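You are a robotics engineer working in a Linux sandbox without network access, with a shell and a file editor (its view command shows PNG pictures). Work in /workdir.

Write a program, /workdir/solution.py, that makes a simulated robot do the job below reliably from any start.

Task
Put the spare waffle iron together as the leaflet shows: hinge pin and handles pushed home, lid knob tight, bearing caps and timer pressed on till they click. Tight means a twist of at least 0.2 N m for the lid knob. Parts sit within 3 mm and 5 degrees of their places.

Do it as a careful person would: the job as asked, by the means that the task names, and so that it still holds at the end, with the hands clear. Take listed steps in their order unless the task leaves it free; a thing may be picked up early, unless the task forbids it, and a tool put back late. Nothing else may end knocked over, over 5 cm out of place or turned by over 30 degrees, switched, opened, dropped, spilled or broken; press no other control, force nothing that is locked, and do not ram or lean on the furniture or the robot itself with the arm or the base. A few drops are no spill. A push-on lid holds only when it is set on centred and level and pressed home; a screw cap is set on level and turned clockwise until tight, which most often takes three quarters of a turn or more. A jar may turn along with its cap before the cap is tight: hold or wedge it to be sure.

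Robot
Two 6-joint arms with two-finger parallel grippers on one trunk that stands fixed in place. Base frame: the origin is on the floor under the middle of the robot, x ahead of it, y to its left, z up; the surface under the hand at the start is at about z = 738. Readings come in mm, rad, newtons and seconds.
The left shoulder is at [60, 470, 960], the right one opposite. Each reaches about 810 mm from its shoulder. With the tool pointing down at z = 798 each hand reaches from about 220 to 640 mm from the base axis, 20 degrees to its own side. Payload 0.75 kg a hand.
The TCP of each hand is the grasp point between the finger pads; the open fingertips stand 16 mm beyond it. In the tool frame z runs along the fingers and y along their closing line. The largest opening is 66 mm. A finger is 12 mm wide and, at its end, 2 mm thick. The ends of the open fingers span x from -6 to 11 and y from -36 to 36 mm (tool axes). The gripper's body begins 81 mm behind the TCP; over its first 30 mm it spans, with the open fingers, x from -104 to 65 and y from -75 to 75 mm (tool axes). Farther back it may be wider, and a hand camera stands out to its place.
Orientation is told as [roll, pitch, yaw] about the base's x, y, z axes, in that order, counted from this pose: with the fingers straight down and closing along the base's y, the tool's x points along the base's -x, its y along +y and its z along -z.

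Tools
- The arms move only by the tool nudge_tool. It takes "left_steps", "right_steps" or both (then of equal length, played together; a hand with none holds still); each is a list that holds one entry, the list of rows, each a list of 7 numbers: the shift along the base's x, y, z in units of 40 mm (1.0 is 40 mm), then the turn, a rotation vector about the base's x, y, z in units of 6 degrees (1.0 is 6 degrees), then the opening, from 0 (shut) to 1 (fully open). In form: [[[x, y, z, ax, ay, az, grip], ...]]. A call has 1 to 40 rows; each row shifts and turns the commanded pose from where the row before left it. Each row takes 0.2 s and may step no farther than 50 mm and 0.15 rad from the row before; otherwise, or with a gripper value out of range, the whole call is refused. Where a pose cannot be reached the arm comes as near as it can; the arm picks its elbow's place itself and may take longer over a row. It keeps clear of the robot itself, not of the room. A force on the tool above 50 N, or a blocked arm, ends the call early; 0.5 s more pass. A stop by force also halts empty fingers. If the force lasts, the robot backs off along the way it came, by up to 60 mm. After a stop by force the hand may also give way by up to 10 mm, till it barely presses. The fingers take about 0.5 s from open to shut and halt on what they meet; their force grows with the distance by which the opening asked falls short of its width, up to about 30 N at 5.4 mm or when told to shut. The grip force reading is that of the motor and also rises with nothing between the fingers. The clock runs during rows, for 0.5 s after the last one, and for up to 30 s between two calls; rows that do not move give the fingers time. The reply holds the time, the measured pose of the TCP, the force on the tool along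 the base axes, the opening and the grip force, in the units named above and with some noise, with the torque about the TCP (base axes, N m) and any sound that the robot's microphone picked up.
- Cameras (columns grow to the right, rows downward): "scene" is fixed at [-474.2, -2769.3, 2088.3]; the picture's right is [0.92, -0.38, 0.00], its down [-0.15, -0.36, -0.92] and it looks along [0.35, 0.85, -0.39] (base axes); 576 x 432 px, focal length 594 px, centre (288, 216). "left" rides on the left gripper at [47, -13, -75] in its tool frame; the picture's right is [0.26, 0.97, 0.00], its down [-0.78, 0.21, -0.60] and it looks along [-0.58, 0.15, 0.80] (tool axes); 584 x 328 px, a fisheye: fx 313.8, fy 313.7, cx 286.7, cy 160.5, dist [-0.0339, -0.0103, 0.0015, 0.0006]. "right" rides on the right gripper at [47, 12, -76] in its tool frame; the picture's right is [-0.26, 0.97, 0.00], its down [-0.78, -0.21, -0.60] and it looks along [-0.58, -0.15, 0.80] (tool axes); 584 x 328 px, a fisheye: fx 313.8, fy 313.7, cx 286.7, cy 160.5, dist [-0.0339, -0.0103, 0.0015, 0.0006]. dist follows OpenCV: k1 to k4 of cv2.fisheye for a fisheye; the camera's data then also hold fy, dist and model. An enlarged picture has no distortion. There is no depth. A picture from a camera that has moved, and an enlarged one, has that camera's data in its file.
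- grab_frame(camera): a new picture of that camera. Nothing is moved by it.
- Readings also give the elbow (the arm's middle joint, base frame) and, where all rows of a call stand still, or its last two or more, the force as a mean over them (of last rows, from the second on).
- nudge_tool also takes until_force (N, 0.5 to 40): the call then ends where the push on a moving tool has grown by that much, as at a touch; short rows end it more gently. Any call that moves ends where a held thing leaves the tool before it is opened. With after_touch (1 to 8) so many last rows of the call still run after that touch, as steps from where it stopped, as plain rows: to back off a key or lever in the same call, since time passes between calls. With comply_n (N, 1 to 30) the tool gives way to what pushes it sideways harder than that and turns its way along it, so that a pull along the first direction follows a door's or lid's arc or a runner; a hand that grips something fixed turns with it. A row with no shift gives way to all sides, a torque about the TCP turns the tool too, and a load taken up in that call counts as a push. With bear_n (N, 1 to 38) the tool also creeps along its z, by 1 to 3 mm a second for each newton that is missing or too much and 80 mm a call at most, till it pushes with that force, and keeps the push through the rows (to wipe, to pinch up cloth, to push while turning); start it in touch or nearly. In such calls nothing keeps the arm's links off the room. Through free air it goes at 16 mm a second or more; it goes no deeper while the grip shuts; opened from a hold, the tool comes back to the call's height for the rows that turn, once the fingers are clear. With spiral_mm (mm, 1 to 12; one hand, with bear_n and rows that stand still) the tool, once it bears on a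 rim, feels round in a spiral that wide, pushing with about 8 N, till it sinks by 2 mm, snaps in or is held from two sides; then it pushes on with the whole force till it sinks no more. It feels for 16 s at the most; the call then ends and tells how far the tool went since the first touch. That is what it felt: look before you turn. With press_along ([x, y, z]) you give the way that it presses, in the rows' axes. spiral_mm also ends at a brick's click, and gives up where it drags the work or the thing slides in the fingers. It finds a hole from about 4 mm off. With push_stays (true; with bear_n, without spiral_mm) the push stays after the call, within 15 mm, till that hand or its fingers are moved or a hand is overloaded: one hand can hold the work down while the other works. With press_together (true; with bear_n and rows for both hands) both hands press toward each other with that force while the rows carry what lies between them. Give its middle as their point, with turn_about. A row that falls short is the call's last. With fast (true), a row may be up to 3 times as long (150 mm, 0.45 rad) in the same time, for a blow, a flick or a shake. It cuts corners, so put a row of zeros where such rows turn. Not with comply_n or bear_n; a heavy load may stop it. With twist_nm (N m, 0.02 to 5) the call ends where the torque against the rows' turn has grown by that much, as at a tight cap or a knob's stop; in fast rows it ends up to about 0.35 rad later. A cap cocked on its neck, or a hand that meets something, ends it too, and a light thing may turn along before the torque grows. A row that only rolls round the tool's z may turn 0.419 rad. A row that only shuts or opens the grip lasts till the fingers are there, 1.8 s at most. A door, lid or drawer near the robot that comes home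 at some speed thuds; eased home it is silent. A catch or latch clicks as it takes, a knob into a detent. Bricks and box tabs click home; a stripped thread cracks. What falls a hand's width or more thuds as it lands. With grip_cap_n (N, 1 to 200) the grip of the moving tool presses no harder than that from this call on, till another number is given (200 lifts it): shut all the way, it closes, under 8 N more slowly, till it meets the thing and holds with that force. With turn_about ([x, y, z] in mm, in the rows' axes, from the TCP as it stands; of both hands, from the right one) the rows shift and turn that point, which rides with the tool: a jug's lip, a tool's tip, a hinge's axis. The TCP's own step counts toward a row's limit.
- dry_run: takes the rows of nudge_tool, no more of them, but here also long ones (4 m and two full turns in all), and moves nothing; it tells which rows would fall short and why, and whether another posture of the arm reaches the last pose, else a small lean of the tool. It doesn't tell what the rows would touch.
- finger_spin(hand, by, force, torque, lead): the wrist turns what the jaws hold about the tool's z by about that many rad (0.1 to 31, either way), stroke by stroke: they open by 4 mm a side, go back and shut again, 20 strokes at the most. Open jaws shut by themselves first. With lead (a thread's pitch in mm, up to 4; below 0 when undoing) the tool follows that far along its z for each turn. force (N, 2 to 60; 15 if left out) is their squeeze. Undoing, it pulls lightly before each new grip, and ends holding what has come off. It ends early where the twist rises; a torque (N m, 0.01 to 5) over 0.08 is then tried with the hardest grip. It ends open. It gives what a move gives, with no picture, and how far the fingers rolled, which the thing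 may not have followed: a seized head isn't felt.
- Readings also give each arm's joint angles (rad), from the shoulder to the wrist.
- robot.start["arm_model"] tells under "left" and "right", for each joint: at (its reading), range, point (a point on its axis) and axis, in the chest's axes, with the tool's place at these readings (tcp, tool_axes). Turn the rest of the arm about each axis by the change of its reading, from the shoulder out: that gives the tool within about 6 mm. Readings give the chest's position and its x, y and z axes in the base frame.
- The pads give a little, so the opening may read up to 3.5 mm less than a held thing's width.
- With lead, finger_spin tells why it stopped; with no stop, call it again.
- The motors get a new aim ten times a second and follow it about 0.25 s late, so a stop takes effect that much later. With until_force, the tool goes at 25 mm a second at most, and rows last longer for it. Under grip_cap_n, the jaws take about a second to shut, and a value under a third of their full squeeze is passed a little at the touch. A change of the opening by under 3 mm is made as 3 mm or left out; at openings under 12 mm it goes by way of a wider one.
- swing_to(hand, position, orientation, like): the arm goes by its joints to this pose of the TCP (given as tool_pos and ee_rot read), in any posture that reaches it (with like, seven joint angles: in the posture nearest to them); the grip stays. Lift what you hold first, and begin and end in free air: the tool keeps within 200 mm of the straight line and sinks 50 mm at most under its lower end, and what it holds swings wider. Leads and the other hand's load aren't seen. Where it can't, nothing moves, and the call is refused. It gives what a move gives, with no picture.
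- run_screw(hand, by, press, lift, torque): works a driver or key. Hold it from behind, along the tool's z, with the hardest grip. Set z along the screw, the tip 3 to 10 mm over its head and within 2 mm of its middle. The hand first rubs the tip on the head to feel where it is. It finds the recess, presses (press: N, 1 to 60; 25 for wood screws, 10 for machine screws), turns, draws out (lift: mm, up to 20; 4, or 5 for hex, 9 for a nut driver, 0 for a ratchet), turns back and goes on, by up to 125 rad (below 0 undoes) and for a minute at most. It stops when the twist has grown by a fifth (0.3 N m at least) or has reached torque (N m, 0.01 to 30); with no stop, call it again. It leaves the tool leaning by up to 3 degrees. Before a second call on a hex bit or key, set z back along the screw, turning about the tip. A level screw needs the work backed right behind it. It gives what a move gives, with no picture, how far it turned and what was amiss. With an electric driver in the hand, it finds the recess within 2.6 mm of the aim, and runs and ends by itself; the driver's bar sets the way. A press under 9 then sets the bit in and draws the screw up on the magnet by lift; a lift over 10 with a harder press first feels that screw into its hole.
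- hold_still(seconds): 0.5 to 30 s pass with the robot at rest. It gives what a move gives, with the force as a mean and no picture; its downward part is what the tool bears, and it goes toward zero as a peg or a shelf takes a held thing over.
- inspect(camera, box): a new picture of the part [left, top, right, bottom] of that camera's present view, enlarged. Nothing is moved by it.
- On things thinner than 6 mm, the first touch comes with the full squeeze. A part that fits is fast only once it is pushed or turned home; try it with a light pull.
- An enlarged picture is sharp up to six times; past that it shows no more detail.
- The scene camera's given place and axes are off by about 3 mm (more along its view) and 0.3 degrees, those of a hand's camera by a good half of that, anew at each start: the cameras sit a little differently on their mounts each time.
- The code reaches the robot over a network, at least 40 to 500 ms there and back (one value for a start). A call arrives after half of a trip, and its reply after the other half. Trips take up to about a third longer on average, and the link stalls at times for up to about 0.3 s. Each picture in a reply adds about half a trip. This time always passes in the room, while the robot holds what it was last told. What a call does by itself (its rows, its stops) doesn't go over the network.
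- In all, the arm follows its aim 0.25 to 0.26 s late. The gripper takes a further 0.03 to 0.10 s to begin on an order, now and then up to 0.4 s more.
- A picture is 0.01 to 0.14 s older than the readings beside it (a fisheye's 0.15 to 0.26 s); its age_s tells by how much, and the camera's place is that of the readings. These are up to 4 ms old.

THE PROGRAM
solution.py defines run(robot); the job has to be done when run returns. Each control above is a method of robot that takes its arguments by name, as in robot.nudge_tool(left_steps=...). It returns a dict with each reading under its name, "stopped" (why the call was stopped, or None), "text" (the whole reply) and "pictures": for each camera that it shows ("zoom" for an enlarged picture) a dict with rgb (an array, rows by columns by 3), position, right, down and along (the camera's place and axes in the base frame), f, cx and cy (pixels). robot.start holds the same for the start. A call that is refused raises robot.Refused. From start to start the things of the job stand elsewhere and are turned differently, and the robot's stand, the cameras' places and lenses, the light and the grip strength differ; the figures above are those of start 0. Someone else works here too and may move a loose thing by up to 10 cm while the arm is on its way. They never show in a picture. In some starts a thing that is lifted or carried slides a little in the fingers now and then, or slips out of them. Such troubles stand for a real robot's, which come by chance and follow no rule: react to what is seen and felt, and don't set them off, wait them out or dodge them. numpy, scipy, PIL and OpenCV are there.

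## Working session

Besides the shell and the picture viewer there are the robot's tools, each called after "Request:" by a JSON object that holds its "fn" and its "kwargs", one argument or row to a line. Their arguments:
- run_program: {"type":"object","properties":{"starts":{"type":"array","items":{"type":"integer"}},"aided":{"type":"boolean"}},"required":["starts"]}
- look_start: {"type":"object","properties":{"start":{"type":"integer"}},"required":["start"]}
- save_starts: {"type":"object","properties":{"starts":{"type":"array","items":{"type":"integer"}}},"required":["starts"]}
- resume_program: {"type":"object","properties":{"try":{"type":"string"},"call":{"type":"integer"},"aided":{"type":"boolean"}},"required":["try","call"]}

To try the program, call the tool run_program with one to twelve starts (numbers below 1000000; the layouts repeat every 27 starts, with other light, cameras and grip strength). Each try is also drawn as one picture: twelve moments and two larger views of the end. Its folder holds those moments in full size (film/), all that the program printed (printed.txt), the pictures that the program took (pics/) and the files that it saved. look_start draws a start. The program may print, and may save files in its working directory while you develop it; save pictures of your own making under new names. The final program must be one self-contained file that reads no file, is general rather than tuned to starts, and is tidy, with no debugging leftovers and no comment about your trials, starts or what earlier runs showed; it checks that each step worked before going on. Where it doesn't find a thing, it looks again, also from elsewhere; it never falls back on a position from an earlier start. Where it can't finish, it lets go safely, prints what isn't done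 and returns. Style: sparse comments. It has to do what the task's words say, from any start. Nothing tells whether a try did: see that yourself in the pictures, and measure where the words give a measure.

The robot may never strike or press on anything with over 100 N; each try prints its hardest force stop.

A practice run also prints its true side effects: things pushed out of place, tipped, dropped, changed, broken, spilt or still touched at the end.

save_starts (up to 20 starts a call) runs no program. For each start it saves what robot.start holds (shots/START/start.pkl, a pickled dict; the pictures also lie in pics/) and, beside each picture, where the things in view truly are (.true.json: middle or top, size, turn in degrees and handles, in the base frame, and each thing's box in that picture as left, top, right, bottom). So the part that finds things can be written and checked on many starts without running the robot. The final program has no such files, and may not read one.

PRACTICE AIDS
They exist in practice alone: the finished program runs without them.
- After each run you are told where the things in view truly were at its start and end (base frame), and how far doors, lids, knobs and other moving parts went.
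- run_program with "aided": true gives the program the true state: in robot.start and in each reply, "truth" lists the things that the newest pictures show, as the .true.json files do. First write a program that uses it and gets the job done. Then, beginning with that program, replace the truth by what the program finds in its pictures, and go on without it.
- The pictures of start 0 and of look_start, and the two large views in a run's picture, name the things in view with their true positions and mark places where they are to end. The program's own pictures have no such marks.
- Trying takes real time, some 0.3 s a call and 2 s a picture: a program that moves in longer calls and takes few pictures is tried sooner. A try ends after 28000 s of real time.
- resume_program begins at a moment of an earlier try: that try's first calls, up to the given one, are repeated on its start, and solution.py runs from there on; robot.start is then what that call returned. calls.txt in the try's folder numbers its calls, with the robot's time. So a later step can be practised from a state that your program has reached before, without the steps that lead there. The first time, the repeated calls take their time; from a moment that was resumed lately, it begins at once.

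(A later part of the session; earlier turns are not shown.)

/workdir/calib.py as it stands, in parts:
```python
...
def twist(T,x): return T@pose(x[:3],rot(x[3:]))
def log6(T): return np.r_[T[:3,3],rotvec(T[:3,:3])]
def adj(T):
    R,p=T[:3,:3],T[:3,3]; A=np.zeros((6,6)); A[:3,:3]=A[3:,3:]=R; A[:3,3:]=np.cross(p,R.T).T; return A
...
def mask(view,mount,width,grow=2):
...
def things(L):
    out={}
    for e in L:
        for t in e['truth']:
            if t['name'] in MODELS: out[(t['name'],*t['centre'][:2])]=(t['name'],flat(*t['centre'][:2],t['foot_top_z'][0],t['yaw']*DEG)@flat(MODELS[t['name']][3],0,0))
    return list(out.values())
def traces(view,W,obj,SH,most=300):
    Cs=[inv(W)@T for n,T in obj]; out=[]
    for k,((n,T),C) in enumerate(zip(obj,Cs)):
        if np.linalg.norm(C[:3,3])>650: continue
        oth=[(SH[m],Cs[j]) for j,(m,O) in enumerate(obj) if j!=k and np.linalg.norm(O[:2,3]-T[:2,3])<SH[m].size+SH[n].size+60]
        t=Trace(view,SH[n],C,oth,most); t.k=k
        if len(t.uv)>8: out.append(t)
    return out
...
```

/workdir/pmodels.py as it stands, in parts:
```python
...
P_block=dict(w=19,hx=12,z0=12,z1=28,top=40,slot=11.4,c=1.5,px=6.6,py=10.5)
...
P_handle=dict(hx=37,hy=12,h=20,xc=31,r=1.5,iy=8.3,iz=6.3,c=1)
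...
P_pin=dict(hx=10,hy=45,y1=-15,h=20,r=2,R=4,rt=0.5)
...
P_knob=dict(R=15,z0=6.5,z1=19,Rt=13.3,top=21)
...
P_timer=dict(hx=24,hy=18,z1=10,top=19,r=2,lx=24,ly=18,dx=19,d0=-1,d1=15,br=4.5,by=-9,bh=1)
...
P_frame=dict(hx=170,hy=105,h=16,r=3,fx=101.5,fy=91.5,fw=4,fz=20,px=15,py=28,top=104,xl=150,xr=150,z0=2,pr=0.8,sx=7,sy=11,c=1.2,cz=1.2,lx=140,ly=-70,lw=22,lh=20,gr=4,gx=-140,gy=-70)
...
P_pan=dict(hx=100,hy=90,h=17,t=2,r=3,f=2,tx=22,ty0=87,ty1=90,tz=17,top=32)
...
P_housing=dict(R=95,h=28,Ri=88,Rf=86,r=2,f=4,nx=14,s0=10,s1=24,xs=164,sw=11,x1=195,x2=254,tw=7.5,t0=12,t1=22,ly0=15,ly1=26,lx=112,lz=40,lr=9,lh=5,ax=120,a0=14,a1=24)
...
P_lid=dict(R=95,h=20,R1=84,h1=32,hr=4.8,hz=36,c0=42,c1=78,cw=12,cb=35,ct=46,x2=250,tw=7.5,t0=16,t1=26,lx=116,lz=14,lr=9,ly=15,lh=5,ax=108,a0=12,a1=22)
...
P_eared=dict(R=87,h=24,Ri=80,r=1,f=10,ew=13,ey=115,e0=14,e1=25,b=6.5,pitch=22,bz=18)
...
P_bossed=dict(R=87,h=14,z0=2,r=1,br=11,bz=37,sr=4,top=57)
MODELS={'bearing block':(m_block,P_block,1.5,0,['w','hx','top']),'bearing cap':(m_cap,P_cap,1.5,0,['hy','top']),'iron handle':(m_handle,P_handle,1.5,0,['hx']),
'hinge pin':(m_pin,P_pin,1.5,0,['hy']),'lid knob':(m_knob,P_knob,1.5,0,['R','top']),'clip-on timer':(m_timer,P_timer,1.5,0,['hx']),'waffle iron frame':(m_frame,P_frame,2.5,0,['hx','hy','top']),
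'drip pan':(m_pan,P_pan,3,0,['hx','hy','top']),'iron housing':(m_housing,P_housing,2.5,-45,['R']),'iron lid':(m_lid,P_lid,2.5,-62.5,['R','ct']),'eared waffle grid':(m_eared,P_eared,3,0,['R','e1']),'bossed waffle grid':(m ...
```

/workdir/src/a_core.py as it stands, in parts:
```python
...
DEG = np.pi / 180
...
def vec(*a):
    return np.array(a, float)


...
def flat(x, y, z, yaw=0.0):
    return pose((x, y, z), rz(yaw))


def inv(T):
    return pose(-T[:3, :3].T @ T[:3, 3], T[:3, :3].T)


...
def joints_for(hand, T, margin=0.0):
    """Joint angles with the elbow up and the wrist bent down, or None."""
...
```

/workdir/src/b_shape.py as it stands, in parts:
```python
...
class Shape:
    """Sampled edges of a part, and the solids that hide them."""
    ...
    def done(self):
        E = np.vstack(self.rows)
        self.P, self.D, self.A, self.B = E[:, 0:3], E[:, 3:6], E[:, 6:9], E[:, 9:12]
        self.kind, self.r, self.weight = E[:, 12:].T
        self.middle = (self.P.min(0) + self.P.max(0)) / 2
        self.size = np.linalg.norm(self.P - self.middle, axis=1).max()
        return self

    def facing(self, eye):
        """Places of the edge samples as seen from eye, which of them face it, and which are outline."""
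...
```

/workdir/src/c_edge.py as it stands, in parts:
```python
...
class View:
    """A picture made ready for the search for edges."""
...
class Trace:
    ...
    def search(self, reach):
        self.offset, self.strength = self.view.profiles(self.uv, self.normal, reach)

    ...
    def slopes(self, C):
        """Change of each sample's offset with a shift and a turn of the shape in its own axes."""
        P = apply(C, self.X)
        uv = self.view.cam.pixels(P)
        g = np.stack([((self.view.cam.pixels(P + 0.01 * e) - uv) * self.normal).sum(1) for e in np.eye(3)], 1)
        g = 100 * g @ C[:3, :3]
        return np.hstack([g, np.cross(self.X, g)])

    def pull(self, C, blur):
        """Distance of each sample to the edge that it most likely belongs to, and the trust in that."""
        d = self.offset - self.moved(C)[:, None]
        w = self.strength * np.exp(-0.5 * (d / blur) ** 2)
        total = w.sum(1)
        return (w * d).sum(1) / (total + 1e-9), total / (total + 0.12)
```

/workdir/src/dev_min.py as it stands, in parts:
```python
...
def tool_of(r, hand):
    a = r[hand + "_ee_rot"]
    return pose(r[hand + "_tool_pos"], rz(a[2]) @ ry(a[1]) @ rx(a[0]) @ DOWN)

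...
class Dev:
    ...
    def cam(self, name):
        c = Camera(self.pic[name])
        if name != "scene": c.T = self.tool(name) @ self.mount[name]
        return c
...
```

View /workdir/tmp/a.png

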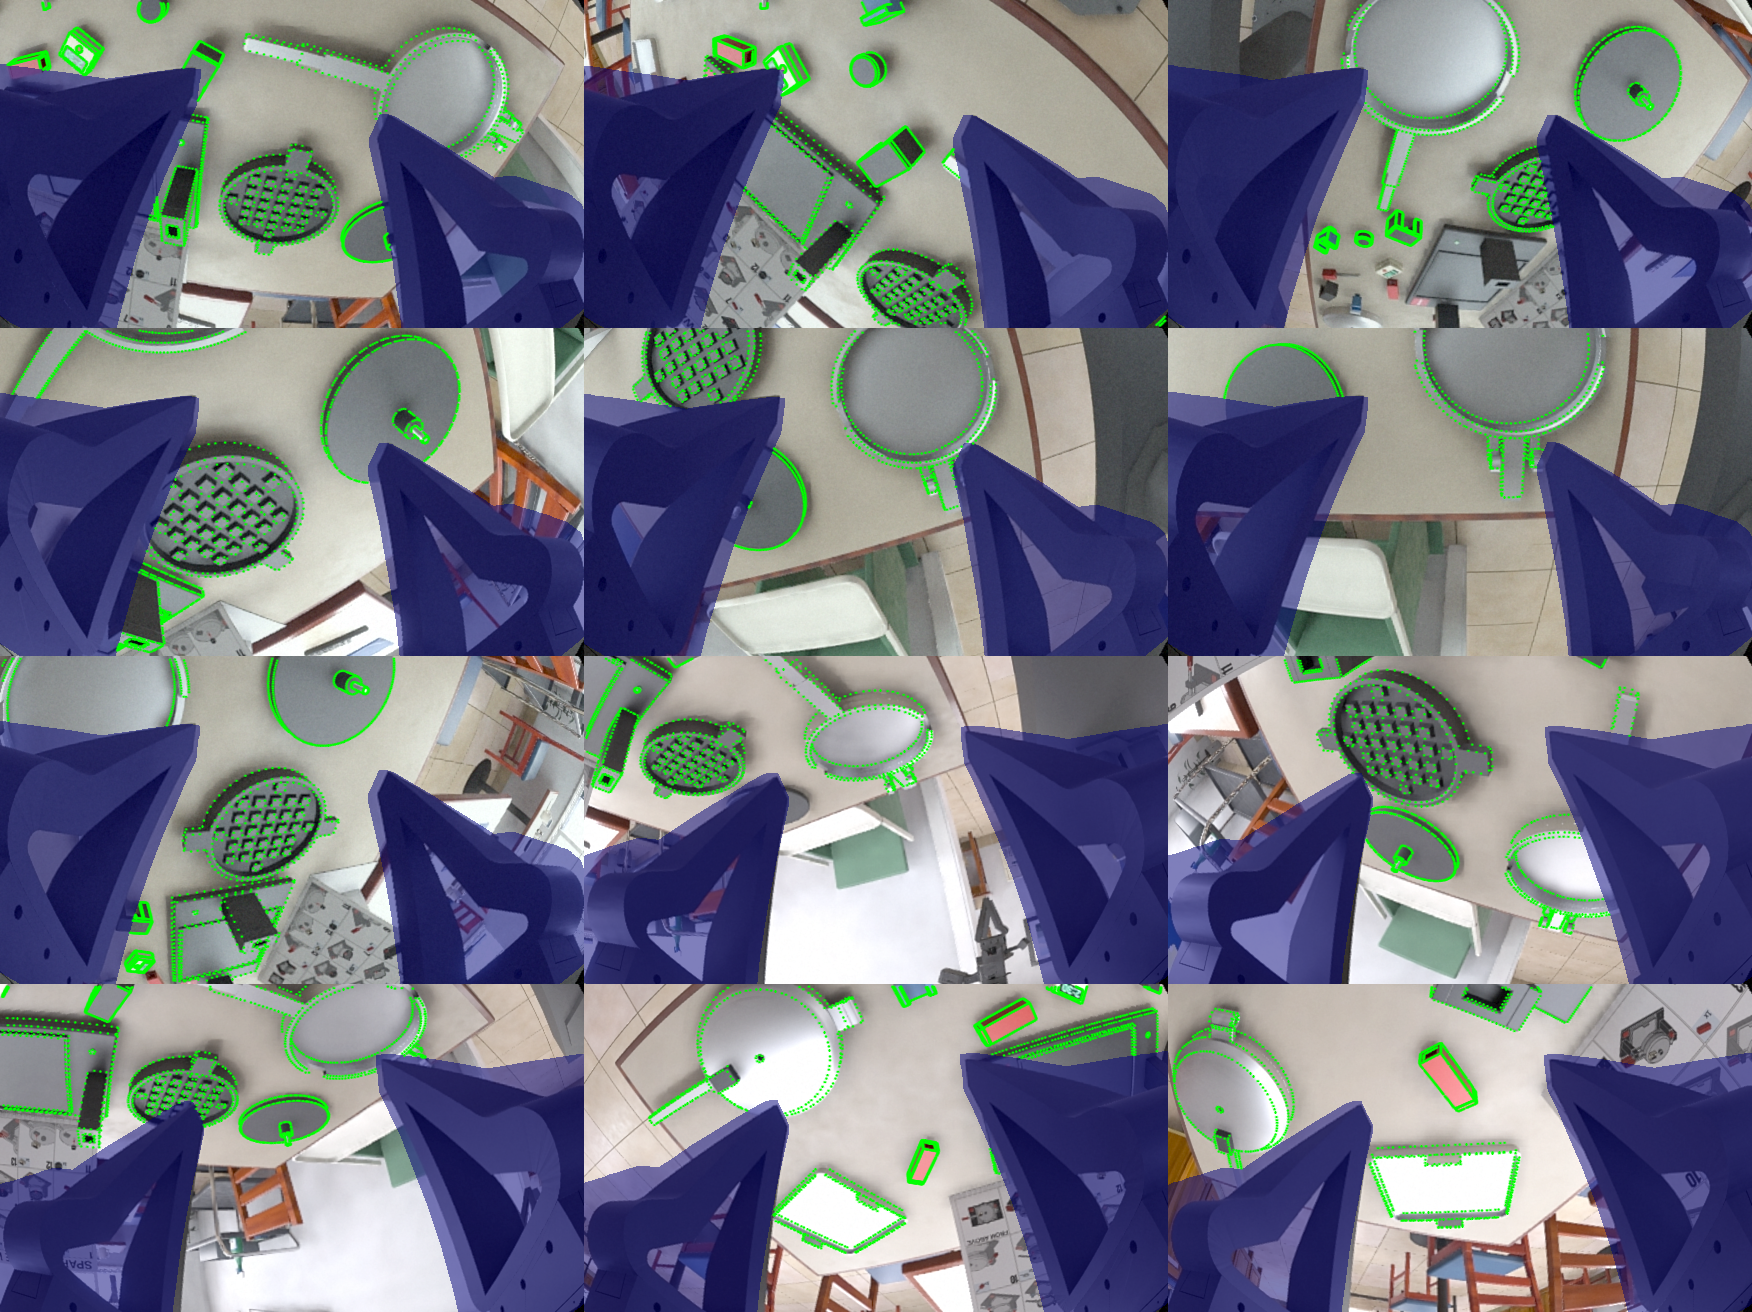

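```bash
cd /workdir; cat >> pmodels.py <<'E'
P_block.update(px=6.5); P_handle.update(iy=8,iz=6.1,c=1.6); P_pin.update(R=3.8); P_knob.update(z0=6.2,z1=18.6); P_timer.update(top=19.5,d0=-1.4,d1=14.4,by=-9.4)
P_frame.update(h=17,ly=-71.7,gy=-72); P_pan.update(h=16.3)
P_housing.update(h=26,Ri=89.5,Rf=88,nx=15.7,s0=15.4,s1=26,xs=168,x1=180,x2=250,t0=16,t1=26,lx=116,ly0=16,lh=4.6)
P_lid.update(h=24.7,h1=34.4,hz=35,hr=4.5,c0=40.5,c1=75,cw=11.3,tw=7.1,t0=17,t1=27)
P_eared.update(h=25,Ri=81.1,ew=14,e0=13.2,b=6.15,pitch=23); P_bossed.update(z0=5.3,bz=36.7,sr=3.8)
MODELS['iron housing']=MODELS['iron housing'][:3]+(-41,['R'])
import os,pickle
if os.path.exists('dims.pkl'):
    for n,p in pickle.load(open('dims.pkl','rb')).items(): MODELS[n][1].update({k:v for k,v in p.items() if k in MODELS[n][1]})
E
cat > bundle.py <<'E'
from calib import *
import scipy.sparse as sp, scipy.sparse.linalg as spl
CNT={}
def buildc(name,p,fresh=False):
    fn,p0,step,off,fix=MODELS[name]; s=Shape(step)
    if not fresh:
        it=iter(CNT[name]); s.count=lambda l: next(it)
    else:
        CNT[name]=[]; c=s.count; s.count=lambda l:(CNT[name].append(c(l)),CNT[name][-1])[1]
    fn(p,s); return s.done()
PICS=[]; OBJ={}
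for s in (3,7,12):
    L=pickle.load(open(f'runs/008_start{s}/log.pkl','rb')); OBJ[s]=things(L); cams=pickle.load(open(f'tmp/cams{s}.pkl','rb'))
    for i,(W,H,q) in cams.items():
        if q>0.5: PICS.append(dict(s=s,i=i,e=L[i],W=W))
O0={s:[T.copy() for n,T in o] for s,o in OBJ.items()}
P={n:dict(MODELS[n][1]) for n in MODELS}; P0={n:dict(P[n]) for n in P}
keys=[(n,k) for n in P for k in P[n] if k not in MODELS[n][4]]; KI={k:i for i,k in enumerate(keys)}
OI={}; N=len(keys)
for s in OBJ:
    for k in range(len(OBJ[s])): OI[s,k]=N; N+=3
for p in PICS:
    e=p['e']; v=View(e['pic']); mask(v,inv(tool_of(e['r'],e['hand']))@v.cam.T,e['r'][e['hand']+'_gripper_width'],4); v.img=v.img.astype(np.float32); p['v']=v
for it,(reach,bl) in enumerate(((5,1.5),(4,1.3),(4,1.1),(3,1),(3,.9),(3,.8),(3,.8),(3,.7))):
    SH={n:buildc(n,P[n],True) for n in P}; DS={(n,k):buildc(n,{**P[n],k:P[n][k]+0.01}) for n,k in keys}
    A=np.zeros((N,N)); b=np.zeros(N); st=[]
    for (n,k),i in KI.items(): A[i,i]+=1/1.0**2; b[i]+=(P0[n][k]-P[n][k])/1.0**2
    for (s,k),i in OI.items():
        x=log6(inv(OBJ[s][k][1])@O0[s][k])[[0,1,5]]; w=1/vec(3 if OBJ[s][k][0] in ('iron lid','iron housing') else .3,.3,.3*DEG if OBJ[s][k][0]!='iron lid' else DEG)**2; A[i:i+3,i:i+3]+=np.diag(w); b[i:i+3]+=w*x
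    for p in PICS:
        obj=OBJ[p['s']]; W=p['W']; Js=[];ds=[];ws=[]
        for t in traces(p['v'],W,obj,SH):
            n,T=obj[t.k]; C=inv(W)@T; t.search(reach); d,w=t.pull(C,bl); S=t.slopes(C); J=np.zeros((len(d),N+6)); J[:,N:]=-S@adj(inv(C)); i=OI[p['s'],t.k]; J[:,i:i+3]=S[:,[0,1,5]]
            eye=inv(C)[:3,3]
            for k in P[n]:
                if (n,k) in KI:
                    dX=(DS[n,k].P[t.index]-SH[n].P[t.index])
                    if np.any(DS[n,k].r!=SH[n].r): dX=DS[n,k].facing(eye)[0][t.index]-t.X
                    J[:,KI[n,k]]=(dX*100*S[:,:3]).sum(1)
            Js.append(J); ds.append(d); ws.append(w*t.weight); st.append(d[w>.5])
        J=np.vstack(Js); d=np.concatenate(ds); w=np.concatenate(ws); H=(J.T*w)@J; g=(J.T*w)@d
        Hc=H[N:,N:]+np.diag(np.r_[[1/15**2]*3,[1/0.1**2]*3]); K=np.linalg.solve(Hc,H[N:,:N]); k0=np.linalg.solve(Hc,g[N:]); p['K']=(K,k0); p['H']=Hc
        A+=H[:N,:N]-H[:N,N:]@K; b+=g[:N]-H[:N,N:]@k0
    x=np.linalg.solve(A,b)*1.4
    for (n,k),i in KI.items(): P[n][k]+=x[i]
    for (s,k),i in OI.items(): OBJ[s][k]=(OBJ[s][k][0],OBJ[s][k][1]@flat(x[i],x[i+1],0,x[i+2]))
    for p in PICS: K,k0=p['K']; p['W']=twist(p['W'],1.4*k0-K@x)
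    print(it,np.std(np.concatenate(st)),len(np.concatenate(st)),flush=True)
sd=np.sqrt(np.diag(np.linalg.inv(A)))
for n in P: print(n,' '.join('%s=%.1f%s'%(k,v,'' if (n,k) not in KI or sd[KI[n,k]]<.3 else '?') for k,v in P[n].items()))
for s in OBJ: print([(n[:8],log6(inv(T0)@T)[[0,1]].round(1).tolist()) for (n,T),T0 in zip(OBJ[s],O0[s]) if n in('iron lid','iron housing','waffle iron frame')])
pickle.dump(P,open('dims1.pkl','wb'))
pickle.dump([dict(s=p['s'],i=p['i'],W=p['W'],H=p['H'],hand=p['e']['hand'],r=p['e']['r'],cmd=p['e']['cmd'],tag=p['e']['tag'],given=p['v'].cam.T) for p in PICS],open('tmp/bundle.pkl','wb'))
E
export OMP_NUM_THREADS=1; (python calib.py 3 >/dev/null; python calib.py 7 > /dev/null) & python calib.py 12 >/dev/null; wait; time python bundle.py
```

```text
0 0.9327340424559188 422595
1 0.7870534140196859 420258
2 0.6853415184512244 412837
3 0.619859313327939 402140
4 0.5687027154044808 395571
5 0.5285604197020349 388615
6 0.5194038036617068 388681
7 0.4938657667753658 382469
bearing block w=19.0 hx=12.0 z0=12.9 z1=28.1 top=40.0 slot=11.8 c=0.2 px=5.9 py=10.4
bearing cap hx=15.3 hy=24.5 z0=35.2 top=36.0 yi=13.6 xi=12.7
iron handle hx=37.0 hy=12.0 h=19.9 xc=28.1 r=1.5? iy=11.6 iz=9.0 c=-0.1
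hinge pin hx=9.6 hy=45.0 y1=-13.4 h=19.3 r=2.0 R=2.9 rt=2.0?
lid knob R=15.0 z0=7.2 z1=19.5 Rt=14.2 top=21.0
clip-on timer hx=24.0 hy=18.2 z1=19.1 top=19.9 r=0.7 lx=23.5 ly=17.6 dx=18.8 d0=-2.3 d1=13.6 br=4.0 by=-10.5 bh=0.9
waffle iron frame hx=170.0 hy=105.0 h=19.4 r=6.6 fx=101.8 fy=91.9 fw=1.4 fz=17.9 px=14.5 py=27.2 top=104.0 xl=149.8 xr=150.6 z0=3.1 pr=-0.7 sx=7.3 sy=11.5 c=0.0 cz=-0.3 lx=140.6 ly=-72.1 lw=22.2 lh=20.2 gr=3.5 gx=-139.6 gy=-71.9
drip pan hx=100.0 hy=90.0 h=16.1 t=0.8 r=-10.9 f=5.1 tx=22.4 ty0=88.5 ty1=88.5 tz=13.0? top=32.0
iron housing R=95.0 h=25.5 Ri=88.1 Rf=89.3 r=7.3 f=2.1 nx=15.9 s0=24.4 s1=25.1 xs=168.0 sw=11.4 x1=180.0 x2=249.9 tw=7.2 t0=23.5 t1=23.8 ly0=16.3 ly1=25.9 lx=115.9 lz=38.1 lr=8.9 lh=7.5 ax=120.3? a0=16.7? a1=25.2
iron lid R=95.0 h=24.8 R1=87.1 h1=32.0 hr=3.8 hz=35.0 c0=40.4 c1=75.5 cw=11.6 cb=35.0? ct=46.0 x2=249.6? tw=7.1 t0=25.4? t1=27.2 lx=116.7 lz=13.7 lr=5.5 ly=15.4 lh=2.3 ax=110.0 a0=14.6 a1=19.5
eared waffle grid R=87.0 h=24.6 Ri=80.2 r=2.2 f=10.0? ew=14.2 ey=115.4 e0=13.9 e1=25.0 b=6.5 pitch=23.0 bz=18.7
bossed waffle grid R=87.0 h=16.1 z0=4.6 r=2.9 br=10.6 bz=37.8 sr=4.1 top=57.0
[('waffle i', [-0.7, 0.3]), ('iron hou', [-0.2, -0.2]), ('iron lid', [0.1, 0.3])]
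[('waffle i', [-0.5, 0.5]), ('iron hou', [-0.1, -0.4]), ('iron lid', [0.5, 0.1])]
[('waffle i', [-0.6, -0.1]), ('iron hou', [-0.9, 0.1]), ('iron lid', [0.2, -0.4])]
real	1m35.925s
user	1m35.010s
sys	0m0.880s
```

```bash
cd /workdir; cat > errm.py <<'E'
from calib import *
B=pickle.load(open('tmp/bundle.pkl','rb'))
for b in B:
    h=b['hand']; b['T']=tool_of(b['r'],h); b['m']=inv(b['T'])@b['given']; b['q']=np.delete(np.array(b['r'][h+'_joint angles']),2)
    b['x']=log6(inv(b['T'])@b['W']@inv(b['m'])); A=adj(b['m']); b['C']=A@np.linalg.inv(b['H'])@A.T
if __name__=='__main__':
  for s,h in ((3,'left'),(3,'right')):
    for b in B:
        if b['s']==s and b['hand']==h:
            R=b['T'][:3,:3]; qc=joints_for(h,b['cmd'])
            print(b['tag'][0],b['q'],'tool',b['x'][:3].round(1),(b['x'][3:]/DEG).round(1),'world',(R@b['x'][:3]).round(1),(R@b['x'][3:]/DEG).round(1),'q-qc',((b['q']-qc)/DEG).round(1))
    print()
E
python errm.py
```

```text
s [0.98 0.66 0.78 0.   1.71 0.98] tool [-0.6 -2.  -0.3] [-1.9 -3.3 -0.6] world [ 0.6 -2.   0.3] [ 1.8 -3.3  0.5] q-qc [-0.   0.3 -0.4  0.1  0.  -0. ]
p [0.99 0.3  1.45 0.25 0.96 0.65] tool [ 1.5 -1.6  3. ] [-2.  -1.6  2.1] world [-1.7 -2.4 -2.2] [ 1.7 -2.8 -0.8] q-qc [-0.1 -0.8  0.9  0.2  0.1 -0. ]
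p [ 0.27 -0.22  2.35  0.51  0.66  0.24] tool [4.1 1.7 4.2] [-2.  -0.5  3.1] world [-3.  -1.6 -5.1] [ 2.9 -0.9 -2.2] q-qc [ 0.1 -0.4 -0.3  0.5  0.8  0.2]
p [ 0.13  0.51  1.08 -0.12  1.82 -1.18] tool [ 0.1  0.6 -1.6] [-1.9  3.9 -1.2] world [1.  0.1 1.4] [ 4.4 -0.8 -0. ] q-qc [-0.2  1.2 -2.7  1.2  3.1 -0.2]
p [1.05 0.4  1.56 0.22 0.64 1.12] tool [ 6.4 -3.2  3.4] [-0.8 -1.6  2.9] world [-5.3 -5.8 -1.4] [ 1.4 -2.6 -1.5] q-qc [ 0.1  0.9  0.  -0.9 -0.1  0.8]
s [1.05 0.4  1.59 0.22 0.6  1.11] tool [ 6.5 -3.2  3.3] [-0.7 -1.5  3. ] world [-5.3 -5.8 -1.3] [ 1.4 -2.6 -1.7] q-qc [ 0.1  0.1  0.3 -1.2 -0.1  1.2]
s [1.05 0.4  1.58 0.22 0.63 1.12] tool [ 6.3 -2.8  3.2] [-0.8 -1.5  2.9] world [-5.2 -5.3 -1.5] [ 1.4 -2.6 -1.6] q-qc [ 0.1  0.8  1.1 -0.9 -0.5  1. ]
s [1.04 0.37 1.62 0.23 0.62 1.1 ] tool [ 5.8 -2.3  3.4] [-0.7 -1.5  3. ] world [-4.8 -5.  -1.9] [ 1.4 -2.6 -1.7] q-qc [ 0.3  0.7  0.1 -1.2 -0.   1.3]
s [1.05 0.37 1.58 0.22 0.63 1.12] tool [ 6.2 -3.1  3.2] [-0.7 -1.6  2.9] world [-5.  -5.5 -1.2] [ 1.4 -2.6 -1.5] q-qc [-0.1 -0.8  0.9 -0.9 -0.3  0.9]
p [ 0.09 -0.34  2.07  0.    1.13 -0.42] tool [1.3 2.6 0.2] [-3.2  1.   1.5] world [ 0.2  2.9 -0.3] [ 3.6 -0.7 -0.5] q-qc [-0.5  0.4 -2.   2.   2.3 -1.6]
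p [ 0.37  0.07  1.63 -0.2   1.1  -1.63] tool [-0.2  3.3 -2. ] [-0.1  3.2  1.6] world [ 1.9 -1.8  2.8] [ 3.2 -1.6 -0.5] q-qc [-0.4  0.8 -2.3  1.6  4.  -1.3]
p [ 0.72 -0.21  2.06  0.07  1.03  1.5 ] tool [-1.5 -0.7  1.2] [ 0.1 -3.1  2. ] world [ 1.7  0.4 -1.1] [ 2.4 -2.5 -1.1] q-qc [ 0.3  0.1 -0.9 -0.9  0.8  0.9]
p [ 0.38 -0.04  1.77  0.08  1.32 -1.13] tool [1.2 1.7 0.4] [-1.6  3.4  0.9] world [ 1.7  1.2 -0.4] [ 3.6 -1.4 -0.6] q-qc [-0.4  0.4 -1.3  1.1  2.5 -0.6]
s [ 0.38 -0.03  1.78  0.08  1.29 -1.13] tool [1.2 1.4 0.5] [-1.6  3.4  1. ] world [ 1.3  1.2 -0.6] [ 3.5 -1.4 -0.6] q-qc [-0.4  0.6 -2.4  1.1  3.  -0.7]
s [ 0.38 -0.03  1.76  0.08  1.32 -1.13] tool [1.2 1.6 0.4] [-1.6  3.4  0.9] world [ 1.5  1.2 -0.5] [ 3.6 -1.4 -0.6] q-qc [-0.5  1.1 -1.8  1.2  2.7 -0.9]
s [ 0.34 -0.03  1.76  0.09  1.32 -1.16] tool [1.3 1.7 0.3] [-1.5  3.5  0.9] world [ 1.6  1.4 -0.4] [ 3.6 -1.3 -0.6] q-qc [-0.5  1.7 -2.7  1.1  2.9 -0.6]
s [ 0.37 -0.03  1.76  0.09  1.32 -1.13] tool [1.4 1.6 0.2] [-1.6  3.4  0.9] world [ 1.5  1.5 -0.3] [ 3.6 -1.4 -0.6] q-qc [-0.6  0.9 -1.8  1.3  2.9 -0.9]
p [ 0.3   0.42  1.38  0.22  1.1  -0.93] tool [ 0.2 -2.2  2.5] [-1.9  2.6  1.6] world [-1.6 -1.4 -2.6] [ 3.4 -1.  -0.8] q-qc [-0.5  0.4 -1.1  1.5  2.7 -1.3]
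p [0.35 0.72 0.95 0.18 1.6  1.55] tool [-0.7  0.   4.7] [ 0.  -4.4 -0.1] world [-0.7  0.  -4.7] [ 4.1 -1.6 -0.5] q-qc [ 0.1 -0.3  0.2 -0.6  0.1  0.4]
p [0.79 0.44 1.1  0.09 1.45 0.57] tool [-1.1 -0.1  1. ] [-2.9 -2.2  0.5] world [ 1.1 -0.5 -0.8] [ 2.4 -2.8  0.1] q-qc [-0.2  1.3 -0.8  0.5  0.5 -0.1]
p [ 0.62  0.49  1.32 -0.26  1.24 -0.16] tool [-3.8  0.5 -3. ] [-3.6  0.1  1.1] world [ 2.2 -3.   3.1] [ 2.6 -2.5 -1. ] q-qc [-0.5 -0.4 -0.6  1.7  1.  -1.3]
s [ 0.62  0.5   1.34 -0.26  1.22 -0.16] tool [-4.3  0.3 -3.1] [-3.5  0.1  1.3] world [ 2.3 -3.5  3.3] [ 2.6 -2.4 -1.1] q-qc [-0.5 -0.3 -1.1  1.7  1.2 -1.8]
s [ 0.62  0.5   1.33 -0.26  1.24 -0.16] tool [-3.9  0.4 -2.8] [-3.6  0.   1.1] world [ 2.2 -3.1  2.9] [ 2.6 -2.5 -1. ] q-qc [-0.5  0.4 -0.3  1.5  0.9 -1.5]
s [ 0.61  0.5   1.35 -0.26  1.23 -0.18] tool [-4.3  0.3 -3.2] [-3.6  0.2  1.2] world [ 2.3 -3.6  3.2] [ 2.7 -2.4 -1. ] q-qc [-0.2  1.4 -1.4  1.5  1.4 -1.4]
s [ 0.62  0.5   1.33 -0.26  1.24 -0.17] tool [-4.2  0.5 -3.2] [-3.6  0.1  1.2] world [ 2.5 -3.3  3.3] [ 2.7 -2.5 -1. ] q-qc [-0.7  0.  -0.4  1.5  0.9 -1.7]
p [ 0.52  0.92  0.56 -0.13  1.81 -0.57] tool [-1.6 -0.9 -1.6] [-3.5  1.9 -1.1] world [ 0.1 -2.1  1.2] [ 3.3 -2.3  0.5] q-qc [-0.4  1.7 -3.6  1.2  2.9 -0.4]
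p [1.09 0.4  1.48 0.05 0.71 0.51] tool [ 1.8 -6.5  2. ] [-1.5 -1.2  2.8] world [-4.6 -5.3 -0.5] [ 1.2 -2.9 -1.3] q-qc [-0.   0.8  0.4  0.7 -0.1 -1. ]
p [ 0.68  0.28  1.38 -0.09  1.29  0.26] tool [-2.5  0.1 -1.1] [-3.2 -1.2  1.1] world [ 2.  -0.8  1.6] [ 2.6 -2.5 -0.4] q-qc [-0.7  1.3 -0.5  1.2  0.4 -1. ]
p [0.5  0.33 1.2  0.22 1.57 1.45] tool [-7.9 -7.5 -9.4] [-2.3 -2.1 -0.2] world [11.3  3.8  8. ] [ 3.   0.6 -0.2] q-qc [ 0.4 -0.2 -0.3 -0.8  0.1  0.5]
s [0.5  0.33 1.23 0.22 1.53 1.44] tool [-2.5 -0.4  1.6] [-0.6 -3.6  0.1] world [ 1.6  1.4 -2. ] [ 3.3 -1.6  0. ] q-qc [ 0.4 -0.1 -1.  -0.8  0.5  0.8]
s [0.5  0.33 1.21 0.22 1.57 1.45] tool [-2.6 -0.8  1.4] [-0.7 -3.6 -0.1] world [ 2.   1.3 -1.9] [ 3.3 -1.6  0.2] q-qc [ 0.4 -0.2 -0.  -0.8  0.1  0.5]
s [0.48 0.33 1.22 0.22 1.57 1.43] tool [-3.  -0.4  0.9] [-0.7 -3.5 -0. ] world [ 2.   2.  -1.5] [ 3.3 -1.5  0.1] q-qc [ 0.5  1.1 -1.2 -0.9  0.4  0.9]
s [0.5  0.33 1.2  0.22 1.57 1.45] tool [-2.8 -0.9  1. ] [-0.7 -3.6 -0.1] world [ 2.3  1.4 -1.5] [ 3.3 -1.5  0.1] q-qc [ 0.2 -0.2 -0.1 -0.8  0.1  0.5]
p [ 1.01  0.25  1.43 -0.11  1.32  1.78] tool [-0.5 -2.8 -2. ] [ 1.3 -3.3  0.9] world [ 1.9 -1.5  2.5] [ 1.5 -3.3 -0.5] q-qc [ 0.3  1.  -0.7 -0.7  0.5  0.3]
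p [ 0.95  0.65  0.98 -0.21  1.55  1.02] tool [-1.2 -2.5 -3.3] [-1.5 -3.7  0.1] world [ 0.9 -3.   3. ] [ 1.7 -3.5 -0.4] q-qc [ 0.3 -0.9  1.5  0.2 -0.8  0.3]
p [ 0.59  0.56  1.14  0.06  1.08 -1.32] tool [-3.4 -0.5  1.7] [-1.   2.9  1.7] world [-1.2 -3.4 -1.2] [ 2.7 -2.1 -0.5] q-qc [-0.2  2.7 -3.   1.1  3.8 -0.6]
p [0.4  0.27 1.48 0.16 1.33 1.65] tool [-4.2  0.9  1.4] [ 0.5 -3.2  1.1] world [ 0.3  4.  -2.1] [ 2.9 -1.5 -0.8] q-qc [ 0.7  0.7 -0.6 -1.3  0.4  1.1]
s [0.4  0.27 1.5  0.17 1.3  1.64] tool [-10.7  -1.6  -3.4] [ 0.  -1.   0.8] world [ 4.6 10.3  1.6] [ 0.9 -0.4 -0.8] q-qc [ 0.7  0.2 -0.9 -1.3  0.8  1.4]
s [0.4  0.27 1.49 0.17 1.33 1.65] tool [-12.7  -1.2  -4.4] [ 0.  -0.5  0.8] world [ 4.9 12.4  2.3] [ 0.5 -0.3 -0.7] q-qc [ 0.7  0.7 -0.  -1.1  0.3  1.1]
s [0.38 0.25 1.5  0.17 1.33 1.62] tool [-2.7 -0.3  1.8] [ 0.2 -3.5  1. ] world [ 1.   2.2 -2.2] [ 3.3 -1.3 -0.8] q-qc [ 0.7  0.8 -0.7 -1.2  0.4  1.2]
s [0.4  0.25 1.49 0.17 1.33 1.65] tool [-4.1  0.9  1.6] [ 0.5 -3.2  1.1] world [ 0.3  3.9 -2.3] [ 3.  -1.6 -0.8] q-qc [ 0.5 -0.  -0.1 -1.   0.3  1.1]
p [ 0.48  0.24  1.77 -0.01  0.64  1.26] tool [ 3.9 -2.6  1.1] [-0.3 -1.7  3. ] world [-0.6 -4.8 -0.4] [ 2.5 -1.6 -1.8] q-qc [ 0.3  0.5  0.1 -1.1  0.1  1.5]
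p [ 0.76  0.23  1.64 -0.11  1.4   1.75] tool [-1.5 -2.4 -1.3] [ 1.3 -3.9  0.6] world [ 2.9 -0.4  1.3] [ 2.5 -3.1 -1.2] q-qc [ 0.6  0.3  0.4 -0.7  0.3  0.5]
p [0.36 0.06 1.63 0.18 1.41 1.31] tool [-1.5  1.1  1.9] [-0.9 -4.1  0.7] world [-0.1  1.5 -2.2] [ 3.9 -1.7 -0.5] q-qc [ 0.7  0.7 -0.1 -0.8  0.3  1.2]
p [ 0.5   0.1   1.77 -0.31  0.89 -0.84] tool [-4.2  1.6 -3. ] [-2.3  1.7  2.2] world [ 0.4 -4.1  3.4] [ 2.6 -2.1 -1.2] q-qc [-0.7  0.1 -2.1  2.8  2.8 -2.7]
s [ 0.5   0.11  1.79 -0.33  0.86 -0.83] tool [-4.6  1.8 -2.7] [-2.3  1.6  2.3] world [ 0.8 -4.6  3.2] [ 2.6 -2.1 -1.3] q-qc [-0.6  0.1 -2.1  2.8  2.9 -3. ]
s [ 0.5   0.11  1.78 -0.32  0.89 -0.84] tool [-4.5  2.  -2.8] [-2.3  1.7  2.2] world [ 0.9 -4.5  3.4] [ 2.6 -2.1 -1.2] q-qc [-0.6  0.8 -1.5  2.6  2.4 -2.8]
s [ 0.48  0.11  1.78 -0.31  0.88 -0.87] tool [-4.1  1.5 -2.6] [-2.3  1.7  2.2] world [ 0.5 -4.1  3. ] [ 2.7 -2.1 -1.2] q-qc [-0.4  1.6 -2.4  2.5  2.7 -2.7]
s [ 0.5   0.11  1.78 -0.31  0.89 -0.85] tool [-4.4  1.7 -2.5] [-2.3  1.7  2.2] world [ 0.7 -4.3  3. ] [ 2.6 -2.1 -1.2] q-qc [-0.7  0.5 -1.3  2.8  2.2 -3.1]

s [ 0.25 -0.09  1.48  0.    1.77  0.25] tool [ 4.5  2.8 -4. ] [ 0.8 -2.  -1.3] world [-4.4  2.8  4. ] [-0.8 -2.   1.3] q-qc [-0.1  0.1 -0.   0.   0.  -0. ]
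p [ 0.02  0.17  1.89  0.2   0.67 -1.76] tool [ 2.6 -0.6 -6.2] [ 1.3  0.7 -2.3] world [-1.7 -3.4  5.6] [-1.4 -1.6  1.6] q-qc [-0.6 -0.1  0.3  1.2  1.3 -1.2]
p [ 0.9  -0.02  2.06 -0.3   1.09  0.67] tool [ 2.8  5.7 -5. ] [ 0.  -1.8 -1.8] world [-5.6  4.9  3.1] [ 0.2 -1.4  2.2] q-qc [ 0.1  0.6  0.  -0.2 -0.4 -0. ]
p [ 1.04  0.68  0.78 -0.06  1.66 -0.31] tool [-1.4  4.3 -2.2] [ 1.6 -0.9 -1.5] world [-4.1  2.3  1.9] [ 0.5 -1.7  1.6] q-qc [-0.1  0.1  0.6  0.2 -0.2 -0. ]
p [ 0.98  0.19  1.66  0.29  0.83 -0.43] tool [ 1.4  4.4 -1.3] [ 1.3 -1.  -2.2] world [-4.8 -0.5  0.7] [ 0.4 -2.4  1.2] q-qc [-0.1  1.2  0.3  0.4  0.1 -0.6]
s [ 0.98  0.19  1.68  0.29  0.79 -0.45] tool [ 1.4  4.6 -1.9] [ 1.2 -1.  -2.2] world [-5.  -0.8  1.3] [ 0.4 -2.4  1.2] q-qc [-0.1  0.6  0.1  0.3  0.1 -0.3]
s [ 0.98  0.19  1.67  0.29  0.82 -0.43] tool [ 1.5  4.6 -1.6] [ 1.2 -1.  -2.2] world [-5.  -0.7  0.9] [ 0.4 -2.4  1.2] q-qc [-0.1  1.2  0.9  0.5 -0.2 -0.6]
s [ 0.99  0.2   1.62  0.28  0.83 -0.41] tool [ 1.7  4.7 -1.3] [ 1.2 -1.1 -2.2] world [-5.1 -0.7  0.5] [ 0.5 -2.4  1.2] q-qc [-0.2 -0.3  1.   0.5 -0.2 -0.6]
s [ 0.98  0.19  1.66  0.28  0.83 -0.43] tool [ 1.5  4.6 -2. ] [ 1.2 -1.  -2.2] world [-5.  -0.9  1.3] [ 0.4 -2.4  1.2] q-qc [ 0.   1.1  0.3  0.2  0.1 -0.2]
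p [ 1.    0.67  0.96 -0.19  1.31  1.16] tool [ 8.   4.8 -3.2] [-0.8 -2.  -1.9] world [-8.   5.6  1.5] [ 0.1 -2.2  1.9] q-qc [ 0.2 -0.3  1.4 -0.7 -0.4  0.1]
p [0.97 0.49 1.26 0.25 1.11 1.52] tool [7.9 1.  0.1] [-1.2 -1.4 -2. ] world [-5.8  5.1  1.9] [ 0.2 -2.4  1.2] q-qc [ 0.4  1.9 -0.5 -1.4  0.8  0.8]
p [ 0.56  0.58  0.96 -0.11  1.81 -1.23] tool [-0.5  0.1 -4.5] [ 1.7  0.7 -1.2] world [0.3 1.4 4.3] [-0.2 -1.5  1.6] q-qc [-0.3  0.3  0.   0.9  0.5 -0.1]
p [ 0.88  0.63  1.09 -0.22  1.03 -0.77] tool [-2.   0.8 -4.6] [ 1.4 -0.7 -2.2] world [-2.9  1.1  4.1] [-0.  -1.7  2.1] q-qc [-0.3 -0.2 -0.2  1.5  0.6 -1.4]
s [ 0.88  0.64  1.11 -0.23  1.   -0.75] tool [-2.3  1.  -4.5] [ 1.4 -0.7 -2.2] world [-3.   1.4  3.9] [-0.1 -1.7  2.1] q-qc [-0.3 -0.  -0.2  1.4  0.4 -1.3]
s [ 0.88  0.64  1.1  -0.23  1.02 -0.76] tool [-2.5  0.9 -4.3] [ 1.4 -0.6 -2.2] world [-2.9  1.7  3.8] [-0.  -1.7  2.1] q-qc [-0.3  0.5  0.9  1.1 -0.  -0.9]
s [ 0.89  0.67  1.04 -0.23  1.06 -0.75] tool [-1.9  1.2 -4.5] [ 1.4 -0.6 -2.2] world [-3.2  1.   3.8] [-0.  -1.7  2.1] q-qc [-0.5 -0.2  1.   1.2 -0.  -1.1]
s [ 0.88  0.67  1.09 -0.23  1.03 -0.76] tool [-2.3  0.8 -4.6] [ 1.4 -0.6 -2.2] world [-2.8  1.5  4.1] [-0.  -1.7  2.1] q-qc [-0.3  1.8 -0.1  1.1  0.3 -0.8]
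p [ 0.59 -0.01  1.88  0.01  1.44 -0.08] tool [ 1.9  2.9 -3. ] [ 1.3 -1.4 -1.4] world [-2.8  1.4  3.4] [ 0.1 -1.7  1.6] q-qc [-0.   0.8 -0.4  0.   0.1 -0.4]
p [ 0.79  0.27  1.45 -0.02  1.45 -0.5 ] tool [-0.8  2.3 -3.5] [ 1.6 -0.6 -1.6] world [-2.   1.5  3.5] [ 0.1 -1.6  1.6] q-qc [-0.2 -0.6  0.8  0.7  0.3  0. ]
p [ 0.52  0.28  1.59 -0.21  0.79  1.85] tool [ 8.8  0.1 -6.7] [-1.9 -0.5 -2.3] world [-6.   7.7  5.4] [-0.9 -2.2  1.9] q-qc [ 0.4  0.2 -0.4 -1.2  1.3  0.7]
p [ 1.18  0.35  1.44 -0.24  0.86  0.55] tool [ 3.9  8.8 -3.4] [ 0.1 -1.8 -2.3] world [-9.7  2.9  1.3] [ 0.4 -2.2  1.9] q-qc [ 0.3 -0.3  1.3 -0.4 -0.7  0.6]
s [ 1.18  0.36  1.45 -0.24  0.83  0.55] tool [ 4.   8.6 -3.2] [-0.  -1.8 -2.3] world [-9.6  2.8  1. ] [ 0.4 -2.2  1.9] q-qc [ 0.2 -0.4  0.6 -0.1 -0.5  0. ]
s [ 1.18  0.36  1.44 -0.24  0.86  0.55] tool [ 4.1  8.8 -3.7] [ 0.  -1.8 -2.3] world [-9.9  2.7  1.4] [ 0.4 -2.2  1.9] q-qc [ 0.2  0.1  1.4 -0.3 -0.8  0.5]
s [ 1.19  0.39  1.38 -0.24  0.88  0.55] tool [ 3.9  8.7 -3.2] [ 0.1 -1.8 -2.3] world [-9.6  2.9  1.1] [ 0.4 -2.2  1.8] q-qc [-0.1 -0.4  1.6 -0.2 -1.   0.2]
s [ 1.18  0.38  1.42 -0.24  0.87  0.55] tool [ 4.1  8.6 -3.2] [ 0.1 -1.8 -2.3] world [-9.6  2.8  1. ] [ 0.4 -2.2  1.9] q-qc [ 0.2  1.4  0.4 -0.2 -0.3  0.2]
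p [ 0.31  0.53  1.18 -0.12  1.65 -1.53] tool [ 1.7 -1.2 -3.3] [ 1.4  0.9 -1.4] world [ 2.2 -0.8  3.1] [-0.3 -1.3  1.7] q-qc [-0.5  0.5 -0.7  0.6  1.3 -0.3]
p [ 0.04  0.35  1.33 -0.08  1.62 -0.96] tool [ 3.2  1.8 -3.8] [ 2.1 -0.1 -1.2] world [-2.6 -1.4  4.4] [-0.8 -1.7  1.5] q-qc [-0.4  1.6 -0.7  0.6  0.7 -0.6]
p [0.35 0.53 1.1  0.06 1.71 1.59] tool [ 5.6  0.1 -2.8] [-1.6 -1.3 -1.3] world [-1.2  5.4  3. ] [-0.5 -1.9  1.5] q-qc [ 0.3  0.4 -0.2 -0.9  0.8  0.2]
p [ 0.15 -0.15  1.83 -0.03  1.45  0.36] tool [ 4.2  1.5 -4.7] [ 0.6 -2.  -1.5] world [-3.9  2.4  4.6] [-1.  -1.8  1.6] q-qc [ 0.1  0.7 -0.4  0.1  0.5  0.2]
s [ 0.15 -0.15  1.87 -0.03  1.41  0.36] tool [ 4.4  1.4 -4.2] [ 0.6 -2.  -1.6] world [-4.1  2.3  4.1] [-1.  -1.8  1.6] q-qc [ 0.1  0.4 -0.1  0.2  0.1  0.1]
s [ 0.15 -0.15  1.85 -0.03  1.44  0.36] tool [ 4.2  1.3 -4.5] [ 0.6 -2.  -1.6] world [-3.9  2.2  4.4] [-1.  -1.8  1.6] q-qc [ 0.1  0.6  0.8  0.1 -0.1  0.2]
s [ 0.19 -0.15  1.84 -0.03  1.45  0.39] tool [ 4.3  1.5 -4.2] [ 0.5 -2.1 -1.6] world [-4.   2.4  4. ] [-0.9 -1.9  1.6] q-qc [-0.1  0.2  0.7  0.1  0.1 -0.1]
s [ 0.15 -0.16  1.84 -0.03  1.45  0.36] tool [ 4.4  1.2 -4.3] [ 0.6 -2.1 -1.6] world [-4.2  2.2  4.2] [-1.  -1.9  1.6] q-qc [0.1 0.5 0.4 0.  0.1 0.3]
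p [ 0.17 -0.27  2.35  0.35  0.81  0.64] tool [ 4.5 -0.8 -4.2] [-0.3 -1.9 -2.1] world [-5.   1.   3.6] [-1.4 -2.2  1.3] q-qc [ 0.4  0.2 -0.3 -1.2  0.8  1.2]
p [ 0.66  0.99  0.5   0.11  1.32 -1.28] tool [-0.6 -0.7 -3.2] [ 1.3  0.4 -1.9] world [-0.2 -0.2  3.3] [-0.2 -1.8  1.4] q-qc [-0.2  0.1  0.7  0.9  0.5 -0.2]
p [ 0.57  0.33  1.72  0.38  0.64 -0.99] tool [ 1.6  1.8 -3.9] [ 1.4 -0.4 -2.4] world [-3.1 -2.5  2.3] [-0.5 -2.3  1.4] q-qc [-0.4  1.3 -0.1  1.   0.8 -1.3]
p [ 0.26  0.74  0.81 -0.18  1.57  1.2 ] tool [ 5.9  0.3 -5.9] [-1.3 -1.9 -1.6] world [-3.6  5.9  4.7] [-0.8 -1.9  1.9] q-qc [ 0.2 -0.2  1.  -0.5 -0.  -0.2]
s [ 0.26  0.74  0.83 -0.18  1.54  1.21] tool [ 5.8  0.4 -5.9] [-1.4 -1.8 -1.7] world [-3.5  5.8  4.7] [-0.8 -1.9  2. ] q-qc [ 0.2  0.2 -0.1 -0.5  0.4 -0.1]
s [ 0.26  0.74  0.81 -0.18  1.57  1.21] tool [ 5.9  0.4 -5.8] [-1.3 -1.9 -1.7] world [-3.5  5.9  4.6] [-0.9 -1.9  2. ] q-qc [ 0.2  0.2  0.8 -0.5 -0.   0.2]
s [ 0.28  0.76  0.77 -0.18  1.59  1.22] tool [ 5.5  0.7 -5.1] [-1.2 -1.8 -1.6] world [-2.9  5.6  4. ] [-0.9 -1.8  1.9] q-qc [ 0.2 -0.2  0.8 -0.5  0.2 -0.1]
s [ 0.26  0.76  0.79 -0.18  1.57  1.21] tool [ 5.8  0.5 -6. ] [-1.3 -1.8 -1.7] world [-3.3  6.   4.8] [-0.8 -1.8  2. ] q-qc [ 0.3  0.9 -0.  -0.5  0.3  0.3]
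p [ 0.95  0.52  1.17 -0.14  1.25  0.9 ] tool [ 6.8  4.8 -3.3] [-0.5 -2.  -2. ] world [-7.7  4.   2. ] [ 0.2 -2.2  1.9] q-qc [ 0.2  1.9 -0.4 -0.4  0.3  0.2]
p [ 0.87  0.19  1.89  0.01  0.52 -0.42] tool [-0.4  3.5 -3.8] [ 0.8 -1.2 -2.5] world [-4.4 -0.1  2.7] [ 0.1 -2.1  2. ] q-qc [ 0.1  0.9  0.2  0.8  0.2 -0.8]
p [ 0.45  0.38  1.51 -0.24  0.91 -0.95] tool [-0.1 -3.1 -6.5] [ 1.1 -0.3 -2.3] world [0.3 0.1 7.2] [-0.7 -1.   2.3] q-qc [-0.6 -0.2  0.8  1.3 -0.2 -1. ]
p [ 0.06  0.47  1.01 -0.09  1.58 -1.39] tool [ 1.9  0.7 -6.3] [ 1.7  0.7 -1.5] world [-1.5 -1.2  6.3] [-1.1 -1.5  1.5] q-qc [-0.6  0.7 -0.6  0.8  1.2 -0.2]
s [ 0.06  0.47  1.04 -0.09  1.54 -1.39] tool [ 2.  -0.4 -6.4] [ 1.6  0.7 -1.5] world [-0.5 -1.5  6.5] [-1.1 -1.4  1.5] q-qc [-0.6  0.8 -1.5  0.8  1.5 -0.6]
s [ 0.06  0.47  1.   -0.09  1.58 -1.39] tool [ 2.  -0.1 -6.2] [ 1.7  0.7 -1.5] world [-0.7 -1.5  6.3] [-1.1 -1.5  1.5] q-qc [-0.6  0.8 -0.8  0.8  1.2 -0.3]
s [ 0.08  0.48  1.   -0.09  1.58 -1.37] tool [ 2.   0.7 -5.8] [ 1.8  0.6 -1.4] world [-1.4 -1.4  5.8] [-1.  -1.6  1.5] q-qc [-0.6  0.8 -0.8  0.9  1.1 -0.7]
s [ 0.06  0.48  1.   -0.09  1.58 -1.39] tool [ 2.   0.2 -5.9] [ 1.7  0.7 -1.4] world [-0.9 -1.5  6. ] [-1.  -1.5  1.5] q-qc [-0.4  1.1 -1.2  0.8  1.3 -0.2]
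```

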